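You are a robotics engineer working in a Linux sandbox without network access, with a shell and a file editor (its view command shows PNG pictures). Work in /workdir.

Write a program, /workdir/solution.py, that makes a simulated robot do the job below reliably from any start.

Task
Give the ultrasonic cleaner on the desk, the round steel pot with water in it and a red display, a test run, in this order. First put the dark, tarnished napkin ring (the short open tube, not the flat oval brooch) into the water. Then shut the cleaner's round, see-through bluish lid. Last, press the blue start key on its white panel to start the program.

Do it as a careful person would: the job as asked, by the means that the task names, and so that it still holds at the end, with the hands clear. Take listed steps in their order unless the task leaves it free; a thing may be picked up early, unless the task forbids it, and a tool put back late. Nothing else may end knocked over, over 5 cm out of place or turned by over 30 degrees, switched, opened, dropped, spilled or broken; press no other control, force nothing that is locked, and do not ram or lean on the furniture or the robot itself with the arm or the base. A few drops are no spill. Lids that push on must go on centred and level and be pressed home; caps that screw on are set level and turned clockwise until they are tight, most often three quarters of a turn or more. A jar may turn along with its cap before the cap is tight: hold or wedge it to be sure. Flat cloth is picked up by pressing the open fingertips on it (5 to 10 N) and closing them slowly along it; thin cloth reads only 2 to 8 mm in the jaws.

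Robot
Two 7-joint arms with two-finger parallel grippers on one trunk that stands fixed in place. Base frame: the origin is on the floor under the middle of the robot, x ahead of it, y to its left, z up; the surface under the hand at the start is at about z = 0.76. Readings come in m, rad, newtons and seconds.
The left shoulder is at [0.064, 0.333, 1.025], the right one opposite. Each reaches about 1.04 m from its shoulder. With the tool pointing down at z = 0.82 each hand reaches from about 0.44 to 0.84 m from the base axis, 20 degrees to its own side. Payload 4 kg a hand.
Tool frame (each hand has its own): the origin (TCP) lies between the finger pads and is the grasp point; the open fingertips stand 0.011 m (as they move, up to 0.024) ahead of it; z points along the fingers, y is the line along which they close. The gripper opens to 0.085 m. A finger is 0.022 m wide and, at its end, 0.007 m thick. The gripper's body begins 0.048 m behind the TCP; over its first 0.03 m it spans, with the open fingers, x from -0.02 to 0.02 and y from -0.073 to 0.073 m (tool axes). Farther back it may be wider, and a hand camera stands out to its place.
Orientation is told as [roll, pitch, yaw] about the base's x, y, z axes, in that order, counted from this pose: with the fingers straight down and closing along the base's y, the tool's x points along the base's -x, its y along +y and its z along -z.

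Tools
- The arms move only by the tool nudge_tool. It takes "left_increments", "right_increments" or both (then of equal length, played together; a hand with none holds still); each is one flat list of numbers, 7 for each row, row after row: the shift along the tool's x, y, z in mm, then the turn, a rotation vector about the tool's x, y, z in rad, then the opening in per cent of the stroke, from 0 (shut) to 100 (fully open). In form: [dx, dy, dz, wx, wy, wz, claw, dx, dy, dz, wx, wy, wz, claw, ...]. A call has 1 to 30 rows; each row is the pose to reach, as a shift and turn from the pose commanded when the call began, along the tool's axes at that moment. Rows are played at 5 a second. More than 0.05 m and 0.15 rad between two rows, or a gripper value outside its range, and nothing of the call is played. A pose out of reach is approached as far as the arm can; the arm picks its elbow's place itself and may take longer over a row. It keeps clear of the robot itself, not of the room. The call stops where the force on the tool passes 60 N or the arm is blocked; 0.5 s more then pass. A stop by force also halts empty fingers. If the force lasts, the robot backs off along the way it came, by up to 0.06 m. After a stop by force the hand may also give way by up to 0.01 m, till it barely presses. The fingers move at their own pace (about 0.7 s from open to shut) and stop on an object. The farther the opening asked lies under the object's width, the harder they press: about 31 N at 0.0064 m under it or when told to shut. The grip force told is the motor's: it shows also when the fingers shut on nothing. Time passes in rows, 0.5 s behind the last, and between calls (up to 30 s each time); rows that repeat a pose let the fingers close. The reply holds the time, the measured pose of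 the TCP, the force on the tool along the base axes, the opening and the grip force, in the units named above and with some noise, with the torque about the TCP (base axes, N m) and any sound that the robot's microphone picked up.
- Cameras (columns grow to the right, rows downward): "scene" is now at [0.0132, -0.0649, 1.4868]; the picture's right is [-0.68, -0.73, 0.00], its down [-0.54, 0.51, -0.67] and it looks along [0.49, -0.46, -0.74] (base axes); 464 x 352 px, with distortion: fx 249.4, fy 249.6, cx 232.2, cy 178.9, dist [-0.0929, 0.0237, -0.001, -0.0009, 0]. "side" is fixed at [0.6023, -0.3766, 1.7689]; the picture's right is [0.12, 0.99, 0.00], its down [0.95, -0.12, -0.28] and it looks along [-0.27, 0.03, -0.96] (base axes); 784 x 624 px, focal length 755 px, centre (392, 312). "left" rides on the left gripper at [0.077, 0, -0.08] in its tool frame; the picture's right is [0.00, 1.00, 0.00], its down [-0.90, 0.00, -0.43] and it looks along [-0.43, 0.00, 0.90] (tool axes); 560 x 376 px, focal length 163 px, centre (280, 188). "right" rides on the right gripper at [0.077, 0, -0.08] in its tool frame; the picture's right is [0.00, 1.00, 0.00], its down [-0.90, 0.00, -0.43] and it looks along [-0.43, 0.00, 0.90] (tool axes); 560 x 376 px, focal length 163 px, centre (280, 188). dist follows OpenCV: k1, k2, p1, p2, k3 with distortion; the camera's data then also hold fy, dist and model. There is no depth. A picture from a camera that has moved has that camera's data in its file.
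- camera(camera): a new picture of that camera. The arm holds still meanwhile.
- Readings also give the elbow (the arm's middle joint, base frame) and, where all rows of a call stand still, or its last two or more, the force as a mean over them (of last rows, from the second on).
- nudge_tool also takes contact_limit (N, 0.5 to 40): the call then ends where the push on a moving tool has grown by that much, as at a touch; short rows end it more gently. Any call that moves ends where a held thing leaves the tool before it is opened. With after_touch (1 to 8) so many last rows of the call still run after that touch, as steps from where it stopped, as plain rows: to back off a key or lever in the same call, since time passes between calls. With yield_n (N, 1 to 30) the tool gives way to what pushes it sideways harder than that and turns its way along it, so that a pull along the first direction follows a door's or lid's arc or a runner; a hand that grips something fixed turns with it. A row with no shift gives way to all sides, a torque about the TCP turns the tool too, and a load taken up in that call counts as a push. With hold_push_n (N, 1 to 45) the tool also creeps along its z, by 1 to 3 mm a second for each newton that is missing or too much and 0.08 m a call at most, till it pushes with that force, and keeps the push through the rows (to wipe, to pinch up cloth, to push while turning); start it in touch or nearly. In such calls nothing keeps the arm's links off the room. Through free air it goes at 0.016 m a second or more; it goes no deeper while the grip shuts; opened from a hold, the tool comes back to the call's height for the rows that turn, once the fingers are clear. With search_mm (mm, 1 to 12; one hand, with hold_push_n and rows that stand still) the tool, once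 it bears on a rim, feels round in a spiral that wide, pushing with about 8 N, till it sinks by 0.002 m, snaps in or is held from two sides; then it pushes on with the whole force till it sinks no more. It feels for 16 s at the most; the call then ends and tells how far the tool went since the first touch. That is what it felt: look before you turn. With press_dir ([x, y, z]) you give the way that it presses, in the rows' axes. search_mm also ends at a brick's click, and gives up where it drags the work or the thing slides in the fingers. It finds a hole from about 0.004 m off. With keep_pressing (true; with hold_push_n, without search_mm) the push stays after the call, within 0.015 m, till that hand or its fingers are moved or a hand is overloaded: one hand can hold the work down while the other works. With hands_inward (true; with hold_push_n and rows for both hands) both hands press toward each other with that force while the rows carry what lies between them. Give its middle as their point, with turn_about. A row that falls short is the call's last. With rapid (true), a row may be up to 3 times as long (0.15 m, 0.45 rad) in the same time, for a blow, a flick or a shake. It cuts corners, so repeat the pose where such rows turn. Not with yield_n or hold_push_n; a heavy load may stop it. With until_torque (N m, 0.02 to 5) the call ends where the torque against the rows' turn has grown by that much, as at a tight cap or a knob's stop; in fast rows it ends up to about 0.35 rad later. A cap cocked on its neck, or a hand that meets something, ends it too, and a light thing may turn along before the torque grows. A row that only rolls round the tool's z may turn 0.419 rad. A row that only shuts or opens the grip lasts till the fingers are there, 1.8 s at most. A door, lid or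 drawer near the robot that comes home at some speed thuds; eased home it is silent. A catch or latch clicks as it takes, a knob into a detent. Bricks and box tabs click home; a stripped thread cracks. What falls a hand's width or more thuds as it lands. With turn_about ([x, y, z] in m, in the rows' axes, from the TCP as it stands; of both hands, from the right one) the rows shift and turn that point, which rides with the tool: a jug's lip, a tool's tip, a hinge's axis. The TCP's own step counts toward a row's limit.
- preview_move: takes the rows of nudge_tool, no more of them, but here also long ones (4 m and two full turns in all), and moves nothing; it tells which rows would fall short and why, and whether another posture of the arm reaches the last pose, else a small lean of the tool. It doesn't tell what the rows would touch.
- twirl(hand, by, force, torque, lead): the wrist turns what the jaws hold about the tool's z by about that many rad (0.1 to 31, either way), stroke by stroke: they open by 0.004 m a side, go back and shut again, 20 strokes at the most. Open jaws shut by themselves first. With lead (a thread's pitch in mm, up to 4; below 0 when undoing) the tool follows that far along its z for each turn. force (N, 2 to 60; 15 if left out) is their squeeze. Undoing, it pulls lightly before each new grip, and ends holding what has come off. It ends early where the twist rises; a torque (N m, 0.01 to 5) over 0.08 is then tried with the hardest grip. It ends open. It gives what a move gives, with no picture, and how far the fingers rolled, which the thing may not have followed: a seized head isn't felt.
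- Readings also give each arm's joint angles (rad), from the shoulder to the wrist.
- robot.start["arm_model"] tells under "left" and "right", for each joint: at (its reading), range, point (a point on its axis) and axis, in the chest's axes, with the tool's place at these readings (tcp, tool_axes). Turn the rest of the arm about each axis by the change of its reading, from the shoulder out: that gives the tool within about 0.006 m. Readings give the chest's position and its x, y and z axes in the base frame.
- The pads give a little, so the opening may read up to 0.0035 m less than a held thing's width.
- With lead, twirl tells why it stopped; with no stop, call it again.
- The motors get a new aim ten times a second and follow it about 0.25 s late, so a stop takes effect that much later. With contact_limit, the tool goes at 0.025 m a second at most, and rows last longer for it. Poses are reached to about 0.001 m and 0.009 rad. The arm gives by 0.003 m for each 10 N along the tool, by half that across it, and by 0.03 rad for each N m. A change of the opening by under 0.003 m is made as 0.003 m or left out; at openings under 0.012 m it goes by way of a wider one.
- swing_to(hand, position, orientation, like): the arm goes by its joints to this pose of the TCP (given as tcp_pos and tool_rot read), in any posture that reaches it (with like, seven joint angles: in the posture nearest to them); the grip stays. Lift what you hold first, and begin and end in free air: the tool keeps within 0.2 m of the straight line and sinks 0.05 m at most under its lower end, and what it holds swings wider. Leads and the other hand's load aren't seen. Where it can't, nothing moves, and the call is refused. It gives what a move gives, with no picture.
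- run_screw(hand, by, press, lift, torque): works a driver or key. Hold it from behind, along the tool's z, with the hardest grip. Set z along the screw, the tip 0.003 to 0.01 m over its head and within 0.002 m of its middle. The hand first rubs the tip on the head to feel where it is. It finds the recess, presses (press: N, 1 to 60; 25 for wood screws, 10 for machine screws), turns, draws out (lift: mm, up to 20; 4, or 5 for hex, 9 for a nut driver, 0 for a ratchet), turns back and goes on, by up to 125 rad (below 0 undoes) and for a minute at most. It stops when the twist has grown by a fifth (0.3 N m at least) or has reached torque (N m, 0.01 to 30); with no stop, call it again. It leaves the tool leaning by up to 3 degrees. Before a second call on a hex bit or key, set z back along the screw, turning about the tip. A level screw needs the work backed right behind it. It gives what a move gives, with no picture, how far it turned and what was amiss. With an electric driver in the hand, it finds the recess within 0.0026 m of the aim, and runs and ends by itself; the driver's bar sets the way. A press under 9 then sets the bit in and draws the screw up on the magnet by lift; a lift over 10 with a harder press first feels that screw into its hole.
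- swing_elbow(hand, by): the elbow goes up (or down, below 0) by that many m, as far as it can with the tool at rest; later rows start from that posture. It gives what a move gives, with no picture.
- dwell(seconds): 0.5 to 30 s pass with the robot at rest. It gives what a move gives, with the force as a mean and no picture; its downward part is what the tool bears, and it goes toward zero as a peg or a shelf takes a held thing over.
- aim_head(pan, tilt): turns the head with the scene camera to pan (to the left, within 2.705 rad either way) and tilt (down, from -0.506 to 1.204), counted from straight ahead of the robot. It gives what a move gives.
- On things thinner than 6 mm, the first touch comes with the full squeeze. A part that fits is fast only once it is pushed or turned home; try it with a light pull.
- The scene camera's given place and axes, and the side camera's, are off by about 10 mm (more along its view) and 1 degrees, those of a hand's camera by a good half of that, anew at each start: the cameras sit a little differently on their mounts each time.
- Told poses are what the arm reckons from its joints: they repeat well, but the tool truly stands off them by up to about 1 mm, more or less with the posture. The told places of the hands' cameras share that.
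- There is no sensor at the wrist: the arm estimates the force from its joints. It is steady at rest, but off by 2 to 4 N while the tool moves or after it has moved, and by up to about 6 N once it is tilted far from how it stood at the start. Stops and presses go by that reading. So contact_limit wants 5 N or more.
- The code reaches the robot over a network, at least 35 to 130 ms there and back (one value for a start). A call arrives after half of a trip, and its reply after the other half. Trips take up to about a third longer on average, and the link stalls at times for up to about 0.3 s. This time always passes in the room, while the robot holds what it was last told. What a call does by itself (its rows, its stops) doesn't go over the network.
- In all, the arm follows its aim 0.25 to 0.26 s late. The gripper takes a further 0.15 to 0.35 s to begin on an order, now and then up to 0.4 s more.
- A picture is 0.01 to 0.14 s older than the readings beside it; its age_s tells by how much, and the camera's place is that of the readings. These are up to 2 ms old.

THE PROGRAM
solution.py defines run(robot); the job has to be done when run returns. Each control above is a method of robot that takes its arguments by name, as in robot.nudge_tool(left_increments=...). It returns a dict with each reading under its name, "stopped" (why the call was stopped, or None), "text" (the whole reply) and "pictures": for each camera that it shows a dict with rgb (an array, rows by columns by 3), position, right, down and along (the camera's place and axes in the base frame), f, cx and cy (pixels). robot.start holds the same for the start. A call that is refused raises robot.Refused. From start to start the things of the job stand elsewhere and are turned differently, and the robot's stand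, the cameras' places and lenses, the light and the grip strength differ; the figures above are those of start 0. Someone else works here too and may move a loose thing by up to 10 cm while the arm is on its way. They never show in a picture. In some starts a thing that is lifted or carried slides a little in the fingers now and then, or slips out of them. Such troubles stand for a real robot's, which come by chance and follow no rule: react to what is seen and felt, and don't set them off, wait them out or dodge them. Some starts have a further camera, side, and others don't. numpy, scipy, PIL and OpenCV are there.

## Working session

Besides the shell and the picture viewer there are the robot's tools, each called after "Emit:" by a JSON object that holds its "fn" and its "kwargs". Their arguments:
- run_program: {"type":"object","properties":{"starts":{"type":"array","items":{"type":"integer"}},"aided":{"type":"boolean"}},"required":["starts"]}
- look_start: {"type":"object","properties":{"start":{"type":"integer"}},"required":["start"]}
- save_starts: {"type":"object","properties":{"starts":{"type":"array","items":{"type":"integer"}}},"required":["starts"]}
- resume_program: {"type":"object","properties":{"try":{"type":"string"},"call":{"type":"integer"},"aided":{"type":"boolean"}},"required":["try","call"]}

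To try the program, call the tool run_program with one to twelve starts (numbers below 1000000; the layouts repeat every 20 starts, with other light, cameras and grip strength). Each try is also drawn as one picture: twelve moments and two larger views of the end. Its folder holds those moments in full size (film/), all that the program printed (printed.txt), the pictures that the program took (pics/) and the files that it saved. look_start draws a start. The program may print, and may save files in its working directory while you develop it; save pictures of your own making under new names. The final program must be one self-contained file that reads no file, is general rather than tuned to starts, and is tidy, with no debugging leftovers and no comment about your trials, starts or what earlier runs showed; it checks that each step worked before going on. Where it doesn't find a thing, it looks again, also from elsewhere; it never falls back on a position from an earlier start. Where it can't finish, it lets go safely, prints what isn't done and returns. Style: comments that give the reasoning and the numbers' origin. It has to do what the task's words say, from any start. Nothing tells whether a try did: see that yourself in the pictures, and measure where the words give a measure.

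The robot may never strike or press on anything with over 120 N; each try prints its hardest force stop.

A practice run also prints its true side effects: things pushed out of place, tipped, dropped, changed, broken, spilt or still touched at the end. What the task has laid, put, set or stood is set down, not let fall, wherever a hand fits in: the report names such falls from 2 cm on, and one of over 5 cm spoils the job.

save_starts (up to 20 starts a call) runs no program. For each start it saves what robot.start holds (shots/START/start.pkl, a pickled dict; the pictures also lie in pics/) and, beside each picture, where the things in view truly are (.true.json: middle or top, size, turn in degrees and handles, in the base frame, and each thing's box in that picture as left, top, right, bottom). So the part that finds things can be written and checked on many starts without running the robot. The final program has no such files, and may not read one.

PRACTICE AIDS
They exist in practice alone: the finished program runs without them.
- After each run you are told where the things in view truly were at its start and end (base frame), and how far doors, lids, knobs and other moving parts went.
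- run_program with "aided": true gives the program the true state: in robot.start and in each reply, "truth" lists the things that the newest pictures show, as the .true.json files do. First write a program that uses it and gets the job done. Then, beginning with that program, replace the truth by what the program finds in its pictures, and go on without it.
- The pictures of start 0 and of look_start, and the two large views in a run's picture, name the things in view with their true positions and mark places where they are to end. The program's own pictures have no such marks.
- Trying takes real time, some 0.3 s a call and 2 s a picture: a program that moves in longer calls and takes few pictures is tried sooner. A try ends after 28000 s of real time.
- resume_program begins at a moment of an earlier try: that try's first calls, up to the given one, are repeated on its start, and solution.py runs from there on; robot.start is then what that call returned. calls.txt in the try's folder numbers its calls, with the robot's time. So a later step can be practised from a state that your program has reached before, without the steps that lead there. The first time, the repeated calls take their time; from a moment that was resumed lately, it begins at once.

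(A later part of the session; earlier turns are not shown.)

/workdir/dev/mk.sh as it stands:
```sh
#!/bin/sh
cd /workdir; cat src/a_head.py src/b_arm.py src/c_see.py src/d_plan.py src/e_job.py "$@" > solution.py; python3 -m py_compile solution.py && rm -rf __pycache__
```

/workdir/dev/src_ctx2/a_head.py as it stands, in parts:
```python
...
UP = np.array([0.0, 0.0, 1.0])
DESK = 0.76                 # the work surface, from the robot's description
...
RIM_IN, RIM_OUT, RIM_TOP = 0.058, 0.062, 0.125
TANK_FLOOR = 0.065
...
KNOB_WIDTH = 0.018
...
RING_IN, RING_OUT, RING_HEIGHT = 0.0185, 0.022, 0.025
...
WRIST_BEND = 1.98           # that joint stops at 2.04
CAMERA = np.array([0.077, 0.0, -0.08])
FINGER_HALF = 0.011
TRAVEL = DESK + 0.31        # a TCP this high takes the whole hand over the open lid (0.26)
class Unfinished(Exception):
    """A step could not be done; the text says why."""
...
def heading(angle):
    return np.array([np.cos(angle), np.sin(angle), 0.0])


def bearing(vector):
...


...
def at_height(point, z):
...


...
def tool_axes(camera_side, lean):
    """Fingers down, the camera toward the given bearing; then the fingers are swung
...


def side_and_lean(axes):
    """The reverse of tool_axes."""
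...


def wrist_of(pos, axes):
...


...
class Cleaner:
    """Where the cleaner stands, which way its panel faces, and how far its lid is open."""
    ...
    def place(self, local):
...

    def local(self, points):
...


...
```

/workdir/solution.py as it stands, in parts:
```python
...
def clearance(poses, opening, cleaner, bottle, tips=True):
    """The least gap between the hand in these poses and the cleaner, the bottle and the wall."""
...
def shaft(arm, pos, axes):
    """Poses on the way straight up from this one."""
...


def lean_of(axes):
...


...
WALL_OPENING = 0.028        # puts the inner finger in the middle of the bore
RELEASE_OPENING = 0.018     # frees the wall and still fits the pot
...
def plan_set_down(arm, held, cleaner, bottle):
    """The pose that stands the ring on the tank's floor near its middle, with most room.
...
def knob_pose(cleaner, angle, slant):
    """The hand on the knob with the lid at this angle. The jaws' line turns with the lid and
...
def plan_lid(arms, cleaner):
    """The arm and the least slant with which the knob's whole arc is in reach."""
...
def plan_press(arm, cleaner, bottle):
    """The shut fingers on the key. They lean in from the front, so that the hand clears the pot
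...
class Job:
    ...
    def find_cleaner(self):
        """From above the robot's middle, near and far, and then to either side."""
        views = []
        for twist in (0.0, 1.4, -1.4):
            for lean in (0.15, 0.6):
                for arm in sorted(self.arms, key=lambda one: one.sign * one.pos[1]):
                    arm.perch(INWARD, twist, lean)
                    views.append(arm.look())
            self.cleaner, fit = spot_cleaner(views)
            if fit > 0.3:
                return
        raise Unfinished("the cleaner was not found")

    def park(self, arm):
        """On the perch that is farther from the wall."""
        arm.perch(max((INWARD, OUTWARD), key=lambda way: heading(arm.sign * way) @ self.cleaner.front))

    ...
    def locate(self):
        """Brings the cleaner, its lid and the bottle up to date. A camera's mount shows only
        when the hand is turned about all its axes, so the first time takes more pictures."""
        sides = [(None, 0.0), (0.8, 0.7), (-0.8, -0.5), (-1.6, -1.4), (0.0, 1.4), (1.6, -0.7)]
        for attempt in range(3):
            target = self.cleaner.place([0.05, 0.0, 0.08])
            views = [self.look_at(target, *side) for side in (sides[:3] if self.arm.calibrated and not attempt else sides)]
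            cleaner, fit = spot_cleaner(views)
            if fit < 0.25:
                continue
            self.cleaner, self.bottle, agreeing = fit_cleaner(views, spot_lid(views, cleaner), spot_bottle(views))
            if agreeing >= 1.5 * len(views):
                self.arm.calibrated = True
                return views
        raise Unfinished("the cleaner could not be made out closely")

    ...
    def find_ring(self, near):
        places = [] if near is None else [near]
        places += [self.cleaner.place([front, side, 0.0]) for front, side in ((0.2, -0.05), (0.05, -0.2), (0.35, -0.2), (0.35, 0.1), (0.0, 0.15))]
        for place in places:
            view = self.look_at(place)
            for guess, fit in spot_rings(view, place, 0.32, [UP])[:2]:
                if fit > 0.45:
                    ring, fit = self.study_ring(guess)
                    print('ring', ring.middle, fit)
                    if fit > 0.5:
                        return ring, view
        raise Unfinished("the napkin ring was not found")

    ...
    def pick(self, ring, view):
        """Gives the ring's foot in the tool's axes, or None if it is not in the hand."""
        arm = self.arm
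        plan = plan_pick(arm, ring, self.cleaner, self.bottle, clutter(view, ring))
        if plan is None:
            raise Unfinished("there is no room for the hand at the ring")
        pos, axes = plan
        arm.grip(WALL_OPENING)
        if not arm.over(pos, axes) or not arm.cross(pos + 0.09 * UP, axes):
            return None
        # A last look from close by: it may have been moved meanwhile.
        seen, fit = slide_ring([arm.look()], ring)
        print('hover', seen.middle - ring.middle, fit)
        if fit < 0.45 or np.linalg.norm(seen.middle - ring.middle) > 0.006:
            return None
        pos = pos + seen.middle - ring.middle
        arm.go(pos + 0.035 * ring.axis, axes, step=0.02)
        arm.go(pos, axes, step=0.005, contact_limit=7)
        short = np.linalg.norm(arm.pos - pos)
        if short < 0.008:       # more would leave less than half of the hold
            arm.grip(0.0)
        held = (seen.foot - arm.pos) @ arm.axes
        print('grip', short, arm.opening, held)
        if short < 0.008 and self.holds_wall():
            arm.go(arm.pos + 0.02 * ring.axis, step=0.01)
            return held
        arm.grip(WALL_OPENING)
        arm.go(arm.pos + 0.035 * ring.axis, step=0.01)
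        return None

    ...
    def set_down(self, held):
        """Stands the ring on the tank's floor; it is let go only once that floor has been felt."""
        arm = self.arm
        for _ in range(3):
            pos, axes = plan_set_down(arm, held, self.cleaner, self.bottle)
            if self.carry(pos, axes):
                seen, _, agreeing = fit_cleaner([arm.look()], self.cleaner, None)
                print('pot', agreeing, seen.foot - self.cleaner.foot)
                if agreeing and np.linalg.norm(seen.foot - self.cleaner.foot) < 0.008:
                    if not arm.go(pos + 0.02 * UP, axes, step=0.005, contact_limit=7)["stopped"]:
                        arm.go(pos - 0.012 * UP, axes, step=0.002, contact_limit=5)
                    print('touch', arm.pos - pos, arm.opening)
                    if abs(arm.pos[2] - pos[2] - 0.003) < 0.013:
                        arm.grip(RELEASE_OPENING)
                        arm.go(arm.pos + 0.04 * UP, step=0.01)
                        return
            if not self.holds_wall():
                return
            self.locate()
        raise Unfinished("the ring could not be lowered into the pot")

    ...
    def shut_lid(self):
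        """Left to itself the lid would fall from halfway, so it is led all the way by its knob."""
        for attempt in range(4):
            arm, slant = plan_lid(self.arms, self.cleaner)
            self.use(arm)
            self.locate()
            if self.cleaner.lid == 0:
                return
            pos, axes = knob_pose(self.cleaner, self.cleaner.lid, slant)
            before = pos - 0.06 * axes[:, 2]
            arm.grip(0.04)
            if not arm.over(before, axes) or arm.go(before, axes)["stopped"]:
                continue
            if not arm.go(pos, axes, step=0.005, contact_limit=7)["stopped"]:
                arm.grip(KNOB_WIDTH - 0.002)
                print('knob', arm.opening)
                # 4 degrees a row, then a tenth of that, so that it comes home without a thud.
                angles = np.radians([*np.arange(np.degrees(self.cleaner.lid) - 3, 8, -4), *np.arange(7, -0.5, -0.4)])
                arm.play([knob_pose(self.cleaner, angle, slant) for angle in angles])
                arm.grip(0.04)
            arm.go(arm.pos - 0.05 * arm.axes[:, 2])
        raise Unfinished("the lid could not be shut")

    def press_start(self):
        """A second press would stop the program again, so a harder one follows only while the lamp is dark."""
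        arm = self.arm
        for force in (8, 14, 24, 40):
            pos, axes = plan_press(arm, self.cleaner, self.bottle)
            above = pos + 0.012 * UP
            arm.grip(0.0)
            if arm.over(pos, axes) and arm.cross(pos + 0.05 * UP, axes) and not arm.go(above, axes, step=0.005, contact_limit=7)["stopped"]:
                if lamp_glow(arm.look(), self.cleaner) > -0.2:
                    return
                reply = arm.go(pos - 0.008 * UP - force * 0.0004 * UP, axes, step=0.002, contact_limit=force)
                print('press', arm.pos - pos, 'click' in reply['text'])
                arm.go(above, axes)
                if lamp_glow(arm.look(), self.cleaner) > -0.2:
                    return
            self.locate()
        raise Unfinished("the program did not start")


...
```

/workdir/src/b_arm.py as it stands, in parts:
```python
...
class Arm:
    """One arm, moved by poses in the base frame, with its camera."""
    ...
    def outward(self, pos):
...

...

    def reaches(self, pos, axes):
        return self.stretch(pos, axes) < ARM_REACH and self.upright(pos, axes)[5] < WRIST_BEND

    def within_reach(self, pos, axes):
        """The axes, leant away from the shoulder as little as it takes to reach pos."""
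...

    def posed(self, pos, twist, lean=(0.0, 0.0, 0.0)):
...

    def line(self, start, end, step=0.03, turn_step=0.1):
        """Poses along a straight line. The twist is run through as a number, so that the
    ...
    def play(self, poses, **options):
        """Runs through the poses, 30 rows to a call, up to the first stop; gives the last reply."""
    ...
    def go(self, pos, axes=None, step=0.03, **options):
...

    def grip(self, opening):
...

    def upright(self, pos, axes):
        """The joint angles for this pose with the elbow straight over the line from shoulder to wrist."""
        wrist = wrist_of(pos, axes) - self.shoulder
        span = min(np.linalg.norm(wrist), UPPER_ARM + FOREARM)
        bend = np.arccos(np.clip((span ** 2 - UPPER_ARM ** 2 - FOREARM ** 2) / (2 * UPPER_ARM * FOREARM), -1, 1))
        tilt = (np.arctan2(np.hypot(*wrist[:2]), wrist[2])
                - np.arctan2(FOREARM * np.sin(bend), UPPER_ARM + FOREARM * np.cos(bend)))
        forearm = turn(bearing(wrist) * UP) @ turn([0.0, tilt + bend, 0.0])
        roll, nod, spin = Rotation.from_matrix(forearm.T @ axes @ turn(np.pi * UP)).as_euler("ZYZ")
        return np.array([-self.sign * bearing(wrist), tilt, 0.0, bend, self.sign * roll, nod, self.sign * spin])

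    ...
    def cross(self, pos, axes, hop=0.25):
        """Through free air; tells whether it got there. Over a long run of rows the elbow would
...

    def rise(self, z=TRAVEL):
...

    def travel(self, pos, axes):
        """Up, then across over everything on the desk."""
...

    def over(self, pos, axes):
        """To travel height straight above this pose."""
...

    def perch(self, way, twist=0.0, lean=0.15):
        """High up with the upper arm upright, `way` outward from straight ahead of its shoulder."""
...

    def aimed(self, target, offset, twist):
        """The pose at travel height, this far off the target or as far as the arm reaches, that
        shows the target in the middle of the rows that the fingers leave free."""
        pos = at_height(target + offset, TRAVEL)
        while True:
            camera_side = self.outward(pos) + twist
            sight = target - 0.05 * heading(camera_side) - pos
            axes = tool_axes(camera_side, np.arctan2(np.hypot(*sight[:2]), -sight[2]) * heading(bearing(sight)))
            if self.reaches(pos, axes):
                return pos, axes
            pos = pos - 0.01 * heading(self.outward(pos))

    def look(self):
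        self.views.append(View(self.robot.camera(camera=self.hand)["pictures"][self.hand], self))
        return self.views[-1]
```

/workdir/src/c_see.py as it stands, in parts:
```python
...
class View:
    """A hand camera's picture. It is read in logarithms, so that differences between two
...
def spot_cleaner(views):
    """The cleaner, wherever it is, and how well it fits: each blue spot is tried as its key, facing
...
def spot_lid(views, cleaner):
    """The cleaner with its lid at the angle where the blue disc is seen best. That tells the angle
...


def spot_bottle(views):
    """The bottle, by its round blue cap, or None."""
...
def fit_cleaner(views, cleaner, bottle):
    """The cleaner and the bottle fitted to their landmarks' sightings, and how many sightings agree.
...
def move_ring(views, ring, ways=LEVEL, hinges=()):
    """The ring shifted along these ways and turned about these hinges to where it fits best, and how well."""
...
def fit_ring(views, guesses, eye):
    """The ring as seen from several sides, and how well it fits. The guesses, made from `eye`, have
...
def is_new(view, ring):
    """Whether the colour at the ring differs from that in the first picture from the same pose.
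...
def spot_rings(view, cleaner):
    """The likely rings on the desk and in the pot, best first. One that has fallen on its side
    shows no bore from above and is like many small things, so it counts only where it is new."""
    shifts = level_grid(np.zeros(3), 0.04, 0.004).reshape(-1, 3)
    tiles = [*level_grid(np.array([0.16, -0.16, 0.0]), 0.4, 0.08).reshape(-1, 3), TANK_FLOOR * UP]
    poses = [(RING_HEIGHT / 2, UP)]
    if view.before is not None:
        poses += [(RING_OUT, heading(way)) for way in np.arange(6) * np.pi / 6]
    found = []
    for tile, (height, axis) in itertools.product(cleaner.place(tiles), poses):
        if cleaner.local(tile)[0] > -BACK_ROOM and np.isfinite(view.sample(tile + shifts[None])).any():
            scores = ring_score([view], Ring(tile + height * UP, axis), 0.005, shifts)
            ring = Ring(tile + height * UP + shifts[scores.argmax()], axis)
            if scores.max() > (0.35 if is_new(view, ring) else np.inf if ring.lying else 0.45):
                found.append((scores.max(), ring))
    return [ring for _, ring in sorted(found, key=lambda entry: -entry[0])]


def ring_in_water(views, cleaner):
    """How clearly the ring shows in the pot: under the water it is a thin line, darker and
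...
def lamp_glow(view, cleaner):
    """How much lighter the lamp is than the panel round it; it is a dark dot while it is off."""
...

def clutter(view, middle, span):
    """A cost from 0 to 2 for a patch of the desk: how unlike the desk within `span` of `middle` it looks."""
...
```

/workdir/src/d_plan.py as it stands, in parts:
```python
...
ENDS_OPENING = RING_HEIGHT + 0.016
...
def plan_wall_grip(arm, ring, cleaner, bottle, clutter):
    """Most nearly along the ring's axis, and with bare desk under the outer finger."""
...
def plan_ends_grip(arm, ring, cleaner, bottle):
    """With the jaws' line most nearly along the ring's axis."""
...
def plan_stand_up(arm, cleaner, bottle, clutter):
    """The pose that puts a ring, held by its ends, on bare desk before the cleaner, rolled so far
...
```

```bash
cd /workdir && python3 - <<'E'
p='src/b_arm.py'; s=open(p).read()
a=s.index('    def aimed('); b=s.index('    def look(')
s=s[:a]+'''    def aimed(self, target, standpoint, twist):
        """The pose at travel height, over the standpoint or as far toward it as the arm reaches,
        that shows the target in the middle of the rows that the fingers leave free."""
        for back in np.arange(0.0, 0.6, 0.01):
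            pos = at_height(standpoint, TRAVEL) - back * heading(self.outward(standpoint))
            camera_side = self.outward(pos) + twist
            sight = target - 0.05 * heading(camera_side) - pos
            axes = tool_axes(camera_side, np.arctan2(np.hypot(*sight[:2]), -sight[2]) * heading(bearing(sight)))
            if self.reaches(pos, axes):
                break
        return pos, axes

'''+s[b:]
s=s.replace('''    def reaches(self''','''    def elbow_room(self, pos, axes):
        """By how much the wrist stays out of the space over the shoulder, where the arm folds up."""
        return np.linalg.norm((wrist_of(pos, axes) - self.shoulder)[:2]) - 0.25

    def reaches(self''')
s=s.replace('''    def upright(self''','''    def holding(self):
        return self.aimed_opening == 0 and self.opening > 0.003     # empty jaws shut to zero

    def upright(self''')
open(p,'w').write(s)

p='src/a_head.py'; s=open(p).read()
s=s.replace('''CAMERA = np.array([0.077, 0.0, -0.08])
''','''TWIST_RANGE = 2.7           # the last joint stops at 3.05
''')
open(p,'w').write(s)

p='src/c_see.py'; s=open(p).read()
s=s.replace('''    """The likely rings on the desk and in the pot, best first. One that has fallen on its side
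    shows no bore from above and is like many small things, so it counts only where it is new."""''','''    """The two likeliest places of the ring, on the desk or in the pot, each as its likely poses.
    On its side it shows no bore and is like many small things, so it counts only where it is new."""''')
s=s.replace('''    return [ring for _, ring in sorted(found, key=lambda entry: -entry[0])]
''','''    places = []
    for _, ring in sorted(found, key=lambda entry: -entry[0]):
        same = [place for place in places if np.linalg.norm(place[0].middle - ring.middle) < 2 * RING_OUT]
        if same:
            same[0].append(ring)
        else:
            places.append([ring])
    return [place[:4] for place in places[:2]]
''')
open(p,'w').write(s)
E
cat > src/e_job.py <<'E'


# ---------------------------------------------------------------- the job

INWARD, OUTWARD = -0.35, 0.7    # perches: the middle is free of the room, the flank of the other arm

# Lookouts, as the place looked at, the way from it to the hand (None: from above) and the twist.
# A camera's mount shows only when the hand turns about all its axes, hence six round the cleaner.
CLEANER_MIDDLE, DESK_MIDDLE = (0.05, 0.0, 0.08), (0.2, -0.05, 0.0)
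ROUND_CLEANER = [(CLEANER_MIDDLE, way, twist)
                 for way, twist in ((None, 0.0), (0.8, 0.7), (-0.8, -0.5), (-1.6, -1.4), (0.0, 1.4), (1.6, -0.7))]
ROUND_DESK = [((front, side, 0.0), None, 0.0) for front, side in ((0.0, -0.3), (0.35, -0.3), (0.35, 0.1), (0.2, -0.05))]


class Job:
    """The three steps, and what is known of the desk."""

    def __init__(self, robot):
        self.arms = [Arm(robot, hand) for hand in ("left", "right")]
        self.arm = self.idle = None     # one works while the other is parked
        self.scout = None               # the one that looks round the desk
        self.cleaner = self.bottle = None
        self.taken_at = None            # the pose in which the ring in the hand was taken

    # ------------------------------------------------------------ looking

    def find_cleaner(self):
        """From above the robot's middle, near and far, and then to either side."""
        views = []
        for twist in (0.0, 1.4, -1.4):
            for lean in (0.15, 0.6):
                for arm in sorted(self.arms, key=lambda one: one.sign * one.pos[1]):
                    arm.perch(INWARD, twist, lean)
                    views.append(arm.look())
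            self.cleaner, fit = spot_cleaner(views)
            if fit > 0.3:
                self.scout = plan_lid(self.arms, self.cleaner)[0]
                return self.use(self.scout)
        raise Unfinished("the cleaner was not found")

    def park(self, arm):
        """On the perch that is farther from the wall."""
        arm.perch(max((INWARD, OUTWARD), key=lambda way: heading(arm.sign * way) @ self.cleaner.front))

    def use(self, arm):
        if arm is not self.arm:
            self.arm, self.idle = arm, next(one for one in self.arms if one is not arm)
            self.park(self.idle)
        if not arm.calibrated:
            self.locate()

    def look_at(self, local, way=None, twist=0.0, away=0.22):
        """A picture of a place given from the cleaner. The hand stays before the pot's axis, well off
        the wall, and gives way toward the cleaner where its own shoulder or the other hand is near."""
        wished = np.array(local) + (0.0 if way is None else away * heading(way))
        wished[0] = max(wished[0], 0.03)
        other = np.array([self.idle.pos, wrist_of(self.idle.pos, self.idle.axes)])
        for standpoint in self.cleaner.place(np.linspace(wished, CLEANER_MIDDLE, 11)):
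            pos, axes = self.arm.aimed(self.cleaner.place(local), standpoint, twist)
            own = np.array([pos, wrist_of(pos, axes)])
            apart = np.linalg.norm((other[:, None] - own)[..., :2], axis=-1).min()
            if self.arm.elbow_room(pos, axes) > 0 and self.cleaner.local(own)[1, 0] > -0.02 and apart > 0.27:
                break
        self.arm.travel(pos, axes)
        return self.arm.look()

    def locate(self):
        """Brings the cleaner, its lid and the bottle up to date; three sides do once the mount is known."""
        for count in (3 if self.arm.calibrated else 6, 6, 6):
            views = [self.look_at(*lookout) for lookout in ROUND_CLEANER[:count]]
            cleaner, fit = spot_cleaner(views)
            if fit > 0.25:
                self.cleaner, self.bottle, agreeing = fit_cleaner(views, spot_lid(views, cleaner), spot_bottle(views))
                if agreeing >= 1.5 * count:     # half of the three landmarks in each picture
                    self.arm.calibrated = True
                    return
        raise Unfinished("the cleaner could not be made out closely")

    def scouted(self, *lookout):
        """Always by the same camera, so that a picture can be held against its earlier ones."""
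        self.use(self.scout)
        return self.look_at(*lookout)

    # ------------------------------------------------------------ the ring

    def nearer_arm(self, ring):
        """The one with the shorter longest reach, to ring and pot; reaching across counts extra."""
        def effort(arm):
            reach = max(np.linalg.norm((place - arm.shoulder)[:2]) for place in (ring.middle, self.cleaner.foot))
            return reach + 0.5 * max(0.0, -arm.sign * ring.middle[1] - 0.05)

        return min(self.arms, key=effort)

    def take_ring(self, overview):
        """Searches from one lookout after the other till the ring is in the hand. Gives the ring as
        it was found, and its foot in the tool's axes."""
        further = (self.scouted(*lookout) for lookout in 2 * (ROUND_CLEANER + ROUND_DESK))
        for view in itertools.chain([overview], further):
            for guesses in spot_rings(view, self.cleaner):
                self.use(self.nearer_arm(guesses[0]))
                views = [self.look_at(self.cleaner.local(guesses[0].middle), way, 0.0, 0.12) for way in (0.9, -0.9, None)]
                ring, fit = fit_ring(views, guesses, view.eye)
                if fit > (0.3 if is_new(view, ring) else 0.5):
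                    held = self.pick(ring, clutter(views[-1], ring.middle, 0.07))
                    if held is not None:
                        return ring, held
                    break       # it has been moved, so this picture is out of date
        raise Unfinished("the napkin ring was not found in a place where the hand can take it")

    def pick(self, ring, clutter):
        """Gives the ring's foot in the tool's axes, or None if it is not in the hand."""
        arm = self.arm
        try:
            if ring.lying:
                pos, axes = plan_ends_grip(arm, ring, self.cleaner, self.bottle)
            else:
                pos, axes = plan_wall_grip(arm, ring, self.cleaner, self.bottle, clutter)
        except Unfinished:
            return None
        # The curved 0.0035 m wall reads 0.006 to 0.009 between flat pads.
        opening, width, way_out = (ENDS_OPENING, RING_HEIGHT, UP) if ring.lying else (WALL_OPENING, 0.008, ring.axis)
        arm.grip(opening)
        if not arm.over(pos, axes) or not arm.cross(pos + 0.09 * UP, axes):
            return None
        # A last look from close by: it may have been moved meanwhile.
        seen, fit = move_ring([arm.look()], ring)
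        if fit < 0.45 or np.linalg.norm(seen.middle - ring.middle) > 0.008:
            return None
        pos = pos + seen.middle - ring.middle
        arm.go(pos + 0.035 * way_out, axes, step=0.02)
        arm.go(pos, axes, step=0.005, contact_limit=7)
        if np.linalg.norm(arm.pos - pos) < 0.008:       # more would leave less than half of the hold
            arm.grip(0.0)
            if abs(arm.opening - width) < 0.005:
                self.taken_at = arm.pos, arm.axes
                held = (seen.foot - arm.pos) @ arm.axes
                arm.go(arm.pos + 0.02 * way_out, step=0.01)
                return held
        self.release(opening, way_out)
        return None

    def carry(self, pos, axes):
        """To above this pose, just over the rim and the bottle, or over the lid if that is in the
        way. Tells whether the ring has come along."""
        arm = self.arm
        for z in (DESK + RIM_TOP + 0.065, TRAVEL):      # the ring hangs up to 0.05 under the TCP
            end = at_height(pos, z), arm.within_reach(at_height(pos, z), axes)
            if clearance(arm.line((at_height(arm.pos, z), arm.axes), end), 0.01, self.cleaner, self.bottle) > 0.02:
                break
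        arm.rise(z)
        return arm.holding() and arm.cross(*end, hop=0.12) and arm.holding()

    def lower(self, pos, axes):
        """Down till the ring bears on something. Tells whether that is about at this pose: the touch
        is felt up to 10 mm late, or comes up to 16 mm early if the ring has slid in the fingers."""
        arm = self.arm
        if not arm.go(pos + 0.02 * UP, axes, step=0.005, contact_limit=7)["stopped"]:
            arm.go(pos - 0.012 * UP, axes, step=0.002, contact_limit=5)
        return -0.010 < arm.pos[2] - pos[2] < 0.016

    def release(self, opening, way_out):
        self.arm.grip(opening)
        self.arm.go(self.arm.pos + 0.04 * way_out, step=0.01)

    def put_back(self):
        """Should the ring be in the hand, it goes back to where it was taken."""
        if self.arm.holding():
            self.carry(*self.taken_at)
            self.lower(*self.taken_at)
            self.release(self.arm.opening + 0.011, UP)

    def stand_up(self, overview):
        """On its side the ring would stick half out of the water, so it is first tipped onto its end."""
        arm = self.arm
        bareness = clutter(overview, self.cleaner.place(DESK_MIDDLE), 0.12)
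        pos, axes = plan_stand_up(arm, self.cleaner, self.bottle, bareness)
        if self.carry(pos, tool_axes(side_and_lean(axes)[0], np.zeros(3))):
            if not arm.go(arm.pos, axes)["stopped"] and self.lower(pos, axes):
                self.release(ENDS_OPENING, -axes[:, 2])     # the lower finger slides out from under it
        self.put_back()

    def set_down(self, held):
        """Stands the ring on the tank's floor; it is let go only once that floor has been felt."""
        arm = self.arm
        for _ in range(3):
            pos, axes = plan_set_down(arm, held, self.cleaner, self.bottle)
            if self.carry(pos, axes):
                seen, _, agreeing = fit_cleaner([arm.look()], self.cleaner, None)
                if agreeing and np.linalg.norm(seen.foot - self.cleaner.foot) < 0.008 and self.lower(pos, axes):
                    self.release(RELEASE_OPENING, UP)
            if not arm.holding():
                return
            self.locate()
        raise Unfinished("the ring could not be lowered into the pot")

    def in_water(self):
        return any(ring_in_water([self.look_at(TANK_FLOOR * UP, way, twist, 0.08)], self.cleaner) > 0.4
                   for way, twist in ((None, 0.0), (0.8, 0.7), (-0.8, -0.7)))

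    def put_ring_in_water(self):
        """A ring that slips out of the fingers on the way is looked for and taken anew."""
        for _ in range(10):
            overview = self.scouted(DESK_MIDDLE)
            ring, held = self.take_ring(overview)
            if ring.lying:
                self.stand_up(overview)
            else:
                self.set_down(held)
                if self.in_water():
                    return
        raise Unfinished("the ring did not stay in the hand")

    # ------------------------------------------------------------ the lid and the key

    def lead_lid(self):
        """Left to itself the lid would fall from halfway, so it is led all the way by its knob."""
        arm, slant = plan_lid([self.arm], self.cleaner)
        pos, axes = knob_pose(self.cleaner, self.cleaner.lid, slant)
        before = pos - 0.06 * axes[:, 2]
        arm.grip(KNOB_WIDTH + 0.022)
        if not arm.over(before, axes) or arm.go(before, axes)["stopped"]:
            return
        if not arm.go(pos, axes, step=0.005, contact_limit=7)["stopped"]:
            arm.grip(KNOB_WIDTH - 0.002)        # a light grip, in which the knob can pivot
            # 4 degrees a row, then a tenth of that, so that it comes home gently.
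            angles = np.radians([*np.arange(np.degrees(self.cleaner.lid) - 3, 8, -4), *np.arange(7, -0.5, -0.4)])
            arm.play([knob_pose(self.cleaner, angle, slant) for angle in angles])
        self.release(KNOB_WIDTH + 0.022, -arm.axes[:, 2])

    def shut_lid(self):
        self.use(self.scout)
        self.locate()
        for _ in range(4):
            self.lead_lid()
            self.locate()
            if self.cleaner.lid == 0:
                return
        raise Unfinished("the lid could not be shut")

    def running(self):
        return lamp_glow(self.arm.look(), self.cleaner) > -0.2      # dark it reads about -1, lit +0.5

    def press_start(self):
        """A second press would stop the program again, so a harder one follows only while the lamp
        is dark. The aim allows for the key's 3 mm, the errors of sight and the arm's 0.3 mm a newton."""
        arm = self.arm
        for force in (8, 14, 24, 40):
            pos, axes = plan_press(arm, self.cleaner, self.bottle)
            above = pos + 0.012 * UP
            arm.grip(0.0)
            if (arm.over(pos, axes) and arm.cross(pos + 0.05 * UP, axes)
                    and not arm.go(above, axes, step=0.005, contact_limit=7)["stopped"]):
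                if self.running():
                    return
                arm.go(pos - (0.008 + 0.0004 * force) * UP, axes, step=0.002, contact_limit=force)
                arm.go(above, axes)
                if self.running():
                    return
            self.locate()
        raise Unfinished("the lamp did not light")

    def withdraw(self):
        if self.arm:
            self.put_back()
            self.park(self.arm)


def run(robot):
    job = Job(robot)
    left = [("find the cleaner", job.find_cleaner), ("put the ring into the water", job.put_ring_in_water),
            ("shut the lid", job.shut_lid), ("start the program", job.press_start)]
    try:
        while left:
            left[0][1]()
            left.pop(0)
        print("The ring is in the water, the lid is shut and the cleaner is running.")
    except (Unfinished, robot.Refused) as trouble:
        print(f"Stopped, as {trouble}. Not done: {', '.join(name for name, _ in left)}.")
    job.withdraw()
E
cat > dev/spy.py <<'E'


# ---- dev only
import pickle,inspect
np.set_printoptions(precision=1,suppress=True,linewidth=200)
SHOTS=[]; TRUTH={}; VERB=True
def TAGS(): return '/'.join(f.function for f in inspect.stack(0)[::-1] if f.function in Job.__dict__ or f.function.startswith('x_'))
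def TAG(): return TAGS().split('/')[-1]
LOG=open('log.txt','w')
def log(*a): print(*a,file=LOG,flush=True)
def both(*a): print(*a); log(*a)
_vi=View.__init__
def _init(s,pic,arm):
    SHOTS.append(dict(pic=pic,hand=arm.hand,tag=TAGS(),truth=dict(TRUTH),pos=arm.pos,axes=arm.axes,opening=arm.opening,mount=arm.mount.copy(),calibrated=arm.calibrated)); _vi(s,pic,arm)
View.__init__=_init
class Spy:
    def __init__(s,r): s.r=r; s.start=r.start; s.Refused=r.Refused; s.n=0; s.up(r.start)
    def up(s,r):
        for t in r.get('truth') or []: TRUTH[t['name']]=t
        return r
    def __getattr__(s,n):
        def f(**k):
            s.n+=1
            try: r=s.up(getattr(s.r,n)(**k))
            except s.Refused as e: both('   [%s] REFUSED'%TAGS(),n,str(e)[:100]); raise
            x=[l for l in r['text'].split('\n') if l.startswith('heard')]
            st=r.get('stopped') or ''
            if (st and 'as much as was asked' not in st) or (x and not ('click' in x[0] and TAG()=='press_start')): both('   #%d [%s]'%(s.n,TAGS()[-30:]),st[:70],x)
            elif st or x: log('   #%d [%s]'%(s.n,TAG()),'touch' if st else '',x)
            return r
        return f
def rs(r):
    t=TRUTH.get('napkin ring'); o='tilt %.0f'%np.degrees(np.arccos(min(r.axis[2],1)))
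    if t: o+=' (true %.0f) err %s'%(t['tilt'],1e3*(r.middle-t['centre']))
    else: o+=' at %s'%(1e3*r.middle)
    return o
def wrapf(name,fmt,owner=None):
    f=getattr(owner,name) if owner else globals()[name]
    def g(*a,**k):
        r=f(*a,**k)
        m=fmt(r,*a)
        if m: log('%d %s:'%(len(SHOTS)-1,name),m)
        return r
    if owner: setattr(owner,name,g)
    else: globals()[name]=g
wrapf('spot_rings',lambda r,v,c:' | '.join('%d %s new=%d'%(len(p),rs(p[0]),is_new(v,p[0])) for p in r) or 'none')
wrapf('fit_ring',lambda r,*a:'%.2f %s'%(r[1],rs(r[0])))
wrapf('move_ring',lambda r,*a:'%.2f %s'%(r[1],rs(r[0])) if TAG()=='pick' else None)
wrapf('fit_cleaner',lambda r,v,c,b:'%d/%d lid %.0f shift %s'%(r[2],len(v),np.degrees(r[0].lid),1e3*(r[0].foot-c.foot)[:2]))
wrapf('ring_in_water',lambda r,*a:'%.2f'%r)
wrapf('lamp_glow',lambda r,*a:'%.2f'%r)
wrapf('cheapest',lambda r,arm,o,op,c,b,p:'%s %s lean %.0f twist %.0f room %.1f loc %s'%(p,arm.hand,np.degrees(lean_of(r[1])),np.degrees(arm.twist(*r)),1e3*clearance(shaft(arm,*r),op,c,b,'key' not in p),1e3*c.local(r[0])))
wrapf('lower',lambda r,j,p,a:'%s dz %.1f open %.1f'%(r,1e3*(j.arm.pos[2]-p[2]),1e3*j.arm.opening),Job)
wrapf('grip',lambda r,a,o:'%.0f -> %.1f'%(1e3*o,1e3*a.opening) if o<0.017 else None,Arm)
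_run=run
def run(robot):
    try: _run(Spy(robot))
    finally: pickle.dump(SHOTS,open('shots.pkl','wb'))
E
cat > dev/x2.py <<'E'

# ---- dev only: drop the ring on purpose on its way, to practise the recovery
_carry=Job.carry; DROPS=[3]
def x_carry(self,pos,axes):
    arm=self.arm
    if 'set_down' in TAGS() and DROPS[0]>0:
        DROPS[0]-=1; r=np.random.RandomState(int(abs(arm.pos[0])*1e4))
        z=DESK+RIM_TOP+0.065; f=r.uniform(0,0.6); p=at_height(arm.pos+f*(pos-arm.pos),z)
        arm.rise(z); arm.cross(p,arm.posed(p,arm.twist(arm.pos,arm.axes),r.uniform(0.1,0.3)*heading(arm.outward(p)+r.uniform(-1.5,1.5))),0.12)
        arm.grip(0.02); arm.robot.dwell(seconds=1); arm.grip(0.0); log('== dropped at',1e3*self.cleaner.local(p)); return False
    return _carry(self,pos,axes)
Job.carry=x_carry
E
dev/mk.sh dev/spy.py dev/x2.py && python3 -m pyflakes solution.py 2>&1 | head
```

```text
python3.13: No module named pyflakes
```

Emit:
{"fn": "run_program", "kwargs": {"starts": [19,7], "aided": true}}

```text
start 19: the program ran to its end; ended at 552 s after 316 calls; force stops 0; side effects: napkin ring on the floor; picture: runs/012_start19/film.png
truly, at the start (base frame, m): napkin ring middle [0.4, 0.098, 0.773], turned -26.0 degrees; ultrasonic bath top [0.696, -0.116, 0.825], turned -135.0 degrees; ultrasonic cleaner lid middle [0.756, -0.176, 0.954], turned to 105.0 degrees (shut 0.0, open 105.0); ultrasonic cleaner start key middle [0.618, -0.083, 0.823], slid to -0.0 (shut 0.0, open 0.003); silver cleaner cap middle [0.537, -0.162, 0.881], turned -135.0 degrees; silver cleaner bottle middle [0.537, -0.162, 0.823], turned -135.0 degrees
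truly, at the end (base frame, m): napkin ring middle [0.411, -0.539, 0.02], turned -66.0 degrees; ultrasonic bath top [0.696, -0.116, 0.825], turned -135.0 degrees; ultrasonic cleaner lid middle [0.756, -0.176, 0.954], turned to 105.0 degrees (shut 0.0, open 105.0); ultrasonic cleaner start key middle [0.618, -0.083, 0.823], slid to -0.0 (shut 0.0, open 0.003); silver cleaner cap middle [0.537, -0.162, 0.881], turned -135.0 degrees; silver cleaner bottle middle [0.537, -0.162, 0.823], turned -135.0 degrees
truly, parts that move: ultrasonic cleaner lid turns from 0 (shut) to 105 (open) degrees: 105 at the start, 105 to 105 on the way, 105 at the end; ultrasonic cleaner start key slides from 0 (shut) to 3 (open) mm: -0 at the start, -0 to -0 on the way, -0 at the end; desk right side top drawer slides from 0 (shut) to 449 (open) mm: 0 at the start, 0 to 0 on the way, 0 at the end; telephone key erase slides from 0 (shut) to 3 (open) mm: -0 at the start, -0 to -0 on the way, -0 at the end; telephone key nine slides from 0 (shut) to 3 (open) mm: -0 at the start, -0 to -0 on the way, -0 at the end; telephone key six slides from 0 (shut) to 3 (open) mm: -0 at the start, -0 to -0 on the way, -0 at the end; telephone key zero slides from 0 (shut) to 3 (open) mm: -0 at the start, -0 to -0 on the way, -0 at the end; telephone key three slides from 0 (shut) to 3 (open) mm: -0 at the start, -0 to -0 on the way, -0 at the end
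   #48 [ring_in_water/set_down/x_carry]  ['heard: thud']
   #49 [ring_in_water/set_down/x_carry]  ['heard: thud']
Stopped, as the napkin ring was not found in a place where the hand can take it. Not done: put the ring into the water, shut the lid, start the program.

start 7: the program ran to its end; ended at 386 s after 227 calls; force stops 0; side effects: none; picture: runs/012_start7/film.png
truly, at the start (base frame, m): napkin ring middle [0.469, -0.108, 0.773], turned -35.0 degrees; ultrasonic bath top [0.46, -0.474, 0.825], turned 180.0 degrees; ultrasonic cleaner lid middle [0.46, -0.559, 0.954], turned to 105.0 degrees (shut 0.0, open 105.0); ultrasonic cleaner start key middle [0.428, -0.396, 0.823], slid to -0.0 (shut 0.0, open 0.003); silver cleaner cap middle [0.315, -0.394, 0.881], turned 180.0 degrees; silver cleaner bottle middle [0.315, -0.394, 0.823], turned 180.0 degrees; ultrasonic cleaner middle [0.46, -0.458, 0.823], turned 180.0 degrees; brooch middle [0.4, -0.274, 0.767], turned 90.0 degrees
truly, at the end (base frame, m): napkin ring middle [0.468, -0.486, 0.838], turned 143.0 degrees; ultrasonic bath top [0.46, -0.474, 0.825], turned -180.0 degrees; ultrasonic cleaner lid middle [0.46, -0.472, 0.89], turned to -0.0 degrees (shut 0.0, open 105.0); ultrasonic cleaner start key middle [0.428, -0.396, 0.823], slid to -0.0 (shut 0.0, open 0.003); silver cleaner cap middle [0.315, -0.394, 0.881], turned 180.0 degrees; brooch middle [0.4, -0.274, 0.767], turned 90.0 degrees; silver cleaner bottle middle [0.315, -0.394, 0.823], turned 180.0 degrees; ultrasonic cleaner middle [0.46, -0.458, 0.823], turned -180.0 degrees
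truly, parts that move: ultrasonic cleaner lid turns from 0 (shut) to 105 (open) degrees: 105 at the start, 0 to 105 on the way, -0 at the end; ultrasonic cleaner start key slides from 0 (shut) to 3 (open) mm: -0 at the start, -0 to 2.6 on the way, -0 at the end; desk right side top drawer slides from 0 (shut) to 449 (open) mm: 0 at the start, 0 to 0 on the way, 0 at the end; telephone key erase slides from 0 (shut) to 3 (open) mm: -0 at the start, -0 to -0 on the way, -0 at the end; telephone key nine slides from 0 (shut) to 3 (open) mm: -0 at the start, -0 to -0 on the way, -0 at the end; telephone key six slides from 0 (shut) to 3 (open) mm: -0 at the start, -0 to -0 on the way, -0 at the end; telephone key three slides from 0 (shut) to 3 (open) mm: -0 at the start, -0 to -0 on the way, -0 at the end; telephone key zero slides from 0 (shut) to 3 (open) mm: -0 at the start, -0 to -0 on the way, -0 at the end
   #51 [ring_in_water/set_down/x_carry]  ['heard: thud']
   #76 [t_ring_in_water/take_ring/pick] stopped in row 3 (right hand): the held thing left the tool; the comma []
   #151 [ring_in_water/set_down/x_carry]  ['heard: thud']
   #203 [shut_lid/lead_lid]  ['heard: thud']
The ring is in the water, the lid is shut and the cleaner is running.
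```

```bash
cd /workdir; ls runs | tail -4; cat runs/012_start7/log.txt | cut -c1-200; echo; head -20 runs/012_start19/log.txt | cut -c1-200
```

```text
011_start14
011_start19
012_start19
012_start7
9 fit_cleaner: 17/6 lid 105 shift [ 6.8 -5.2]
10 spot_rings: 1 tilt 0 (true 0) err [ 1.5  1.7 -0.5] new=0 | 1 tilt 0 (true 0) err [ -24.2 -542.3   -0.5] new=0
13 fit_ring: 0.65 tilt 0 (true 0) err [ 1.2  0.3 -0.5]
13 cheapest: take the ring right lean 0 twist -13 room 191.7 loc [348.8 -12.1  32.5]
14 move_ring: 0.71 tilt 0 (true 0) err [-0.  -0.3 -0.5]
14 grip: 0 -> 7.2
14 cheapest: go into the pot right lean 0 twist 75 room 10.5 loc [-2.4 -2.3 98. ]
   #51 [ring_in_water/set_down/x_carry]  ['heard: thud']
14 grip: 0 -> 0.0
== dropped at [149.3  -5.9 190. ]
15 ring_in_water: 0.01
16 ring_in_water: 0.08
17 ring_in_water: 0.01
18 spot_rings: 4 tilt 90 (true 90) err [ 2.5 -0.1  1. ] new=1 | 1 tilt 0 (true 90) err [  33.8 -256.1   -8.5] new=0
21 fit_ring: 0.40 tilt 90 (true 90) err [ 2.2 -0.4  1. ]
21 cheapest: take the fallen ring right lean 0 twist -23 room 105.2 loc [  83.6 -207.7   52.1]
22 move_ring: 0.61 tilt 90 (true 90) err [ 1.7 -1.6  1. ]
22 grip: 0 -> 24.8
   #76 [t_ring_in_water/take_ring/pick] stopped in row 3 (right hand): the held thing left the tool; the comma []
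22 cheapest: stand the ring up right lean 52 twist 59 room 105.7 loc [214.2 -73.2  41.9]
23 spot_rings: 4 tilt 90 (true 90) err [ 3.5 -1.1  1. ] new=1 | 1 tilt 0 (true 90) err [-237.2 -256.3   -8.5] new=0
26 fit_ring: 0.40 tilt 90 (true 90) err [ 2.9 -1.1  1. ]
26 cheapest: take the fallen ring right lean 0 twist -19 room 118.3 loc [  79.9 -219.3   52.1]
27 move_ring: 0.55 tilt 90 (true 90) err [ 2.5 -2.2  1. ]
27 grip: 0 -> 24.8
27 cheapest: stand the ring up right lean 52 twist 59 room 105.7 loc [214.2 -73.2  41.9]
   #100 [lower] touch []
27 lower: True dz 3.3 open 24.8
28 spot_rings: 4 tilt 0 (true 0) err [ 0.  -1.6 -0.5] new=1 | 2 tilt 90 (true 0) err [-105.2 -369.3    9. ] new=1
31 fit_ring: 0.63 tilt 0 (true 0) err [ 0.9  0.4 -0.5]
31 cheapest: take the ring right lean 0 twist 2 room 53.1 loc [ 183.8 -103.2   32.5]
32 move_ring: 0.70 tilt 0 (true 0) err [ 0.1  0.3 -0.5]
32 grip: 0 -> 7.2
32 cheapest: go into the pot right lean 0 twist 75 room 10.1 loc [-2.8 -2.2 97.6]
32 grip: 0 -> 0.0
== dropped at [ 97.5 -55.9 190. ]
33 ring_in_water: 0.06
34 ring_in_water: 0.08
35 ring_in_water: -0.03
36 spot_rings: 4 tilt 0 (true 148) err [ 11.5  -5.8 -10.5] new=1 | 1 tilt 0 (true 148) err [-161.2 -273.3  -10.5] new=0
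39 fit_ring: 0.56 tilt 0 (true 148) err [ 12.5  -3.8 -10.5]
39 cheapest: take the ring right lean 0 twist 2 room 72.1 loc [  75.6 -155.3   32.5]
40 move_ring: 0.70 tilt 0 (true 148) err [ 11.2  -4.7 -10.5]
40 grip: 0 -> 7.7
40 cheapest: go into the pot right lean 0 twist 75 room 10.3 loc [-2.4 -2.1 97.6]
   #151 [ring_in_water/set_down/x_carry]  ['heard: thud']
40 grip: 0 -> 0.0
== dropped at [ 42.5 -90.7 190. ]
41 ring_in_water: 0.06
42 ring_in_water: 0.08
43 ring_in_water: 0.00
44 spot_rings: 4 tilt 0 (true 180) err [ 2.5 -0.8 -0.5] new=1 | 1 tilt 0 (true 180) err [-162.2 -224.3   -0.5] new=0
47 fit_ring: 0.57 tilt 0 (true 180) err [ 1.4 -0.2 -0.5]
47 cheapest: take the ring right lean 0 twist -17 room 93.8 loc [  69.6 -194.3   32.5]
48 move_ring: 0.68 tilt 0 (true 180) err [ 0.  -1.2 -0.5]
48 grip: 0 -> 7.2
48 cheapest: go into the pot right lean 0 twist 45 room 9.4 loc [ 3.5  1.  96.8]
49 fit_cleaner: 2/1 lid 105 shift [-0.7  0.9]
   #182 [lower] touch []
49 lower: True dz 0.0 open 6.7
50 ring_in_water: 0.63
53 fit_cleaner: 9/3 lid 105 shift [ 0.3 -3. ]
53 grip: 16 -> 17.6
   #203 [shut_lid/lead_lid]  ['heard: thud']
56 fit_cleaner: 9/3 lid 0 shift [ 2.5 -1.6]
56 cheapest: press the start key right lean 32 twist 100 room 19.4 loc [84.3 35.  92.4]
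56 grip: 0 -> 0.0
57 lamp_glow: -1.44
   #222 [press_start] touch ['heard: click']
58 lamp_glow: 0.52

9 fit_cleaner: 17/6 lid 105 shift [-1.   1.1]
10 spot_rings: 1 tilt 0 (true 0) err [-5.9 -3.8 -0.5] new=0
13 fit_ring: 0.72 tilt 0 (true 0) err [ 0.4 -0.8 -0.5]
13 cheapest: take the ring right lean 0 twist -44 room 176.2 loc [346.3  65.8  32.5]
14 move_ring: 0.76 tilt 0 (true 0) err [ 0.9 -1.6 -0.5]
14 grip: 0 -> 7.3
14 cheapest: go into the pot right lean 0 twist 75 room 9.7 loc [-1.7 -3.8 97.6]
   #48 [ring_in_water/set_down/x_carry]  ['heard: thud']
   #49 [ring_in_water/set_down/x_carry]  ['heard: thud']
14 grip: 0 -> 0.0
== dropped at [215.4  39.9 190. ]
15 ring_in_water: -0.01
16 ring_in_water: 0.06
17 ring_in_water: -0.01
18 spot_rings: none
19 spot_rings: none
20 spot_rings: none
21 spot_rings: 2 tilt 0 (true 90) err [354.1 740.1 752.5] new=0 | 1 tilt 0 (true 90) err [423.9 315.6 752.5] new=0
27 fit_cleaner: 16/6 lid 105 shift [ 3.9 -0.6]
30 fit_ring: 0.19 tilt 0 (true 90) err [353.6 734.5 752.5]
```

View /workdir/runs/012_start7/film.png

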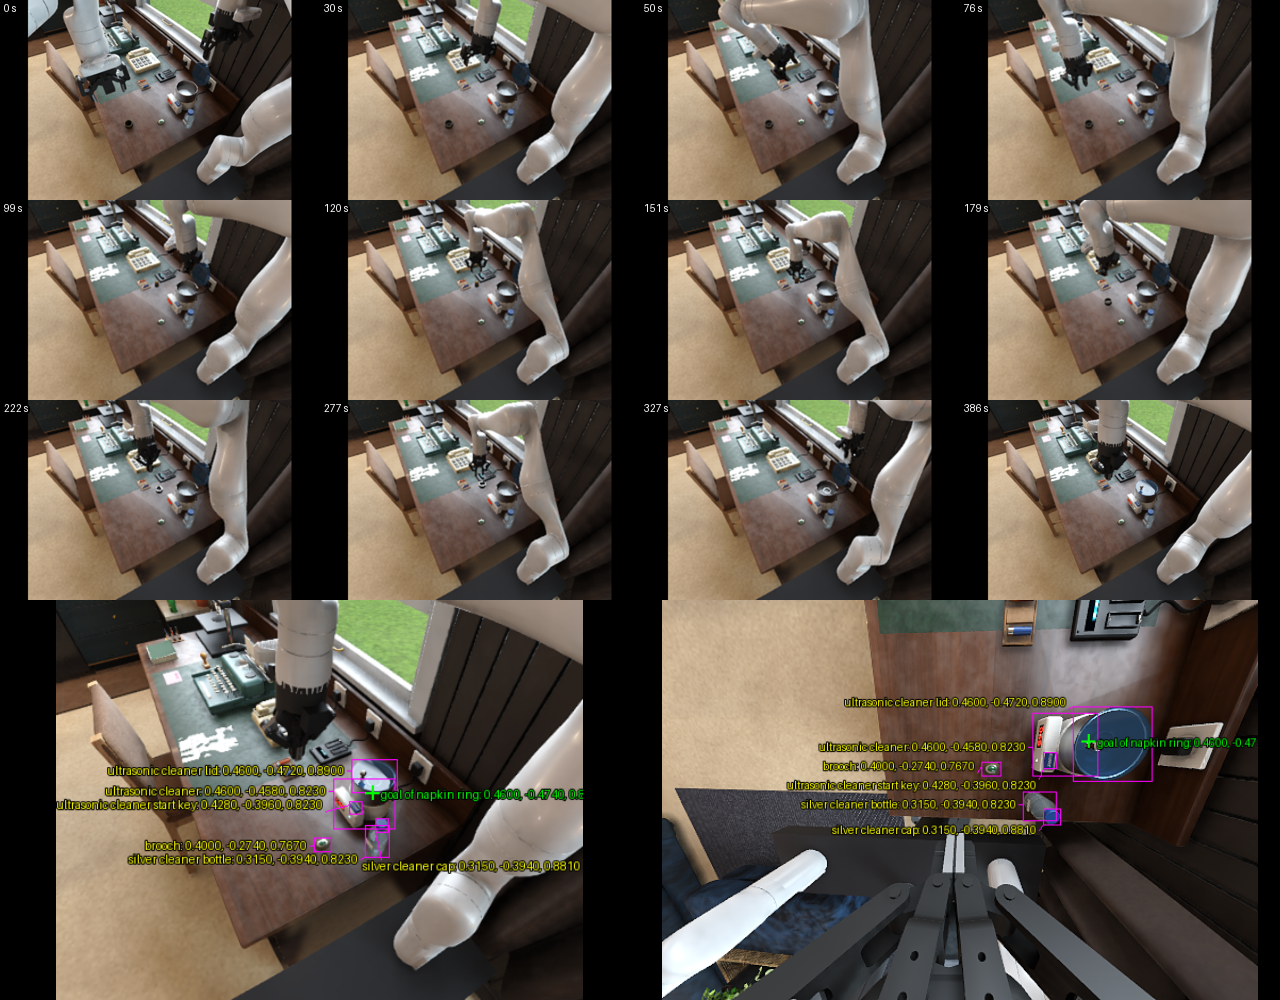

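```bash
cd /workdir; sed -n 192,208p runs/012_start7/calls.txt
cat > dev/x3.py <<'E'

def _run(robot):
    job=Job(robot); arm=job.arm=job.arms[1]; job.idle=job.arms[0]; arm.calibrated=True; arm.look()
    t=TRUTH['ultrasonic bath']; job.cleaner=c=Cleaner(t['top'][0]-0.0025,t['top'][1]+0.0,np.radians(t['yaw']-90))
    play=arm.play
    def slow(poses,**k):
        if len(poses)<35: return play(poses,**k)
        angles=[*np.arange(102,8,-4),*np.arange(7,-0.5,-0.4)]
        for a,b in ((0,10),(10,20),(20,24),(24,30),(30,36),(36,43)):
            r=play(poses[a:b]); arm.look(); print('cmd %.1f'%angles[b-1],'lid',TRUTH['ultrasonic cleaner lid']['now'],'F',np.array(r['right_ft_force']),'open %.1f'%(1e3*arm.opening),'grip',r['right_grip_force'])
    arm.play=slow
    job.lead_lid(); arm.look(); print(TRUTH['ultrasonic cleaner lid']['now'])
E
dev/mk.sh dev/spy.py dev/x3.py
```

```text
192 311.0 s camera
193 313.0 s swing_to
194 315.4 s swing_to
195 315.5 s camera
196 317.1 s nudge_tool
197 321.6 s swing_to
198 326.6 s swing_to
199 327.4 s nudge_tool
200 330.3 s nudge_tool
201 331.9 s nudge_tool
202 338.5 s nudge_tool
203 341.7 s nudge_tool
204 343.3 s nudge_tool
205 344.7 s nudge_tool
206 346.1 s nudge_tool
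207 348.6 s swing_to
208 351.4 s swing_to
```

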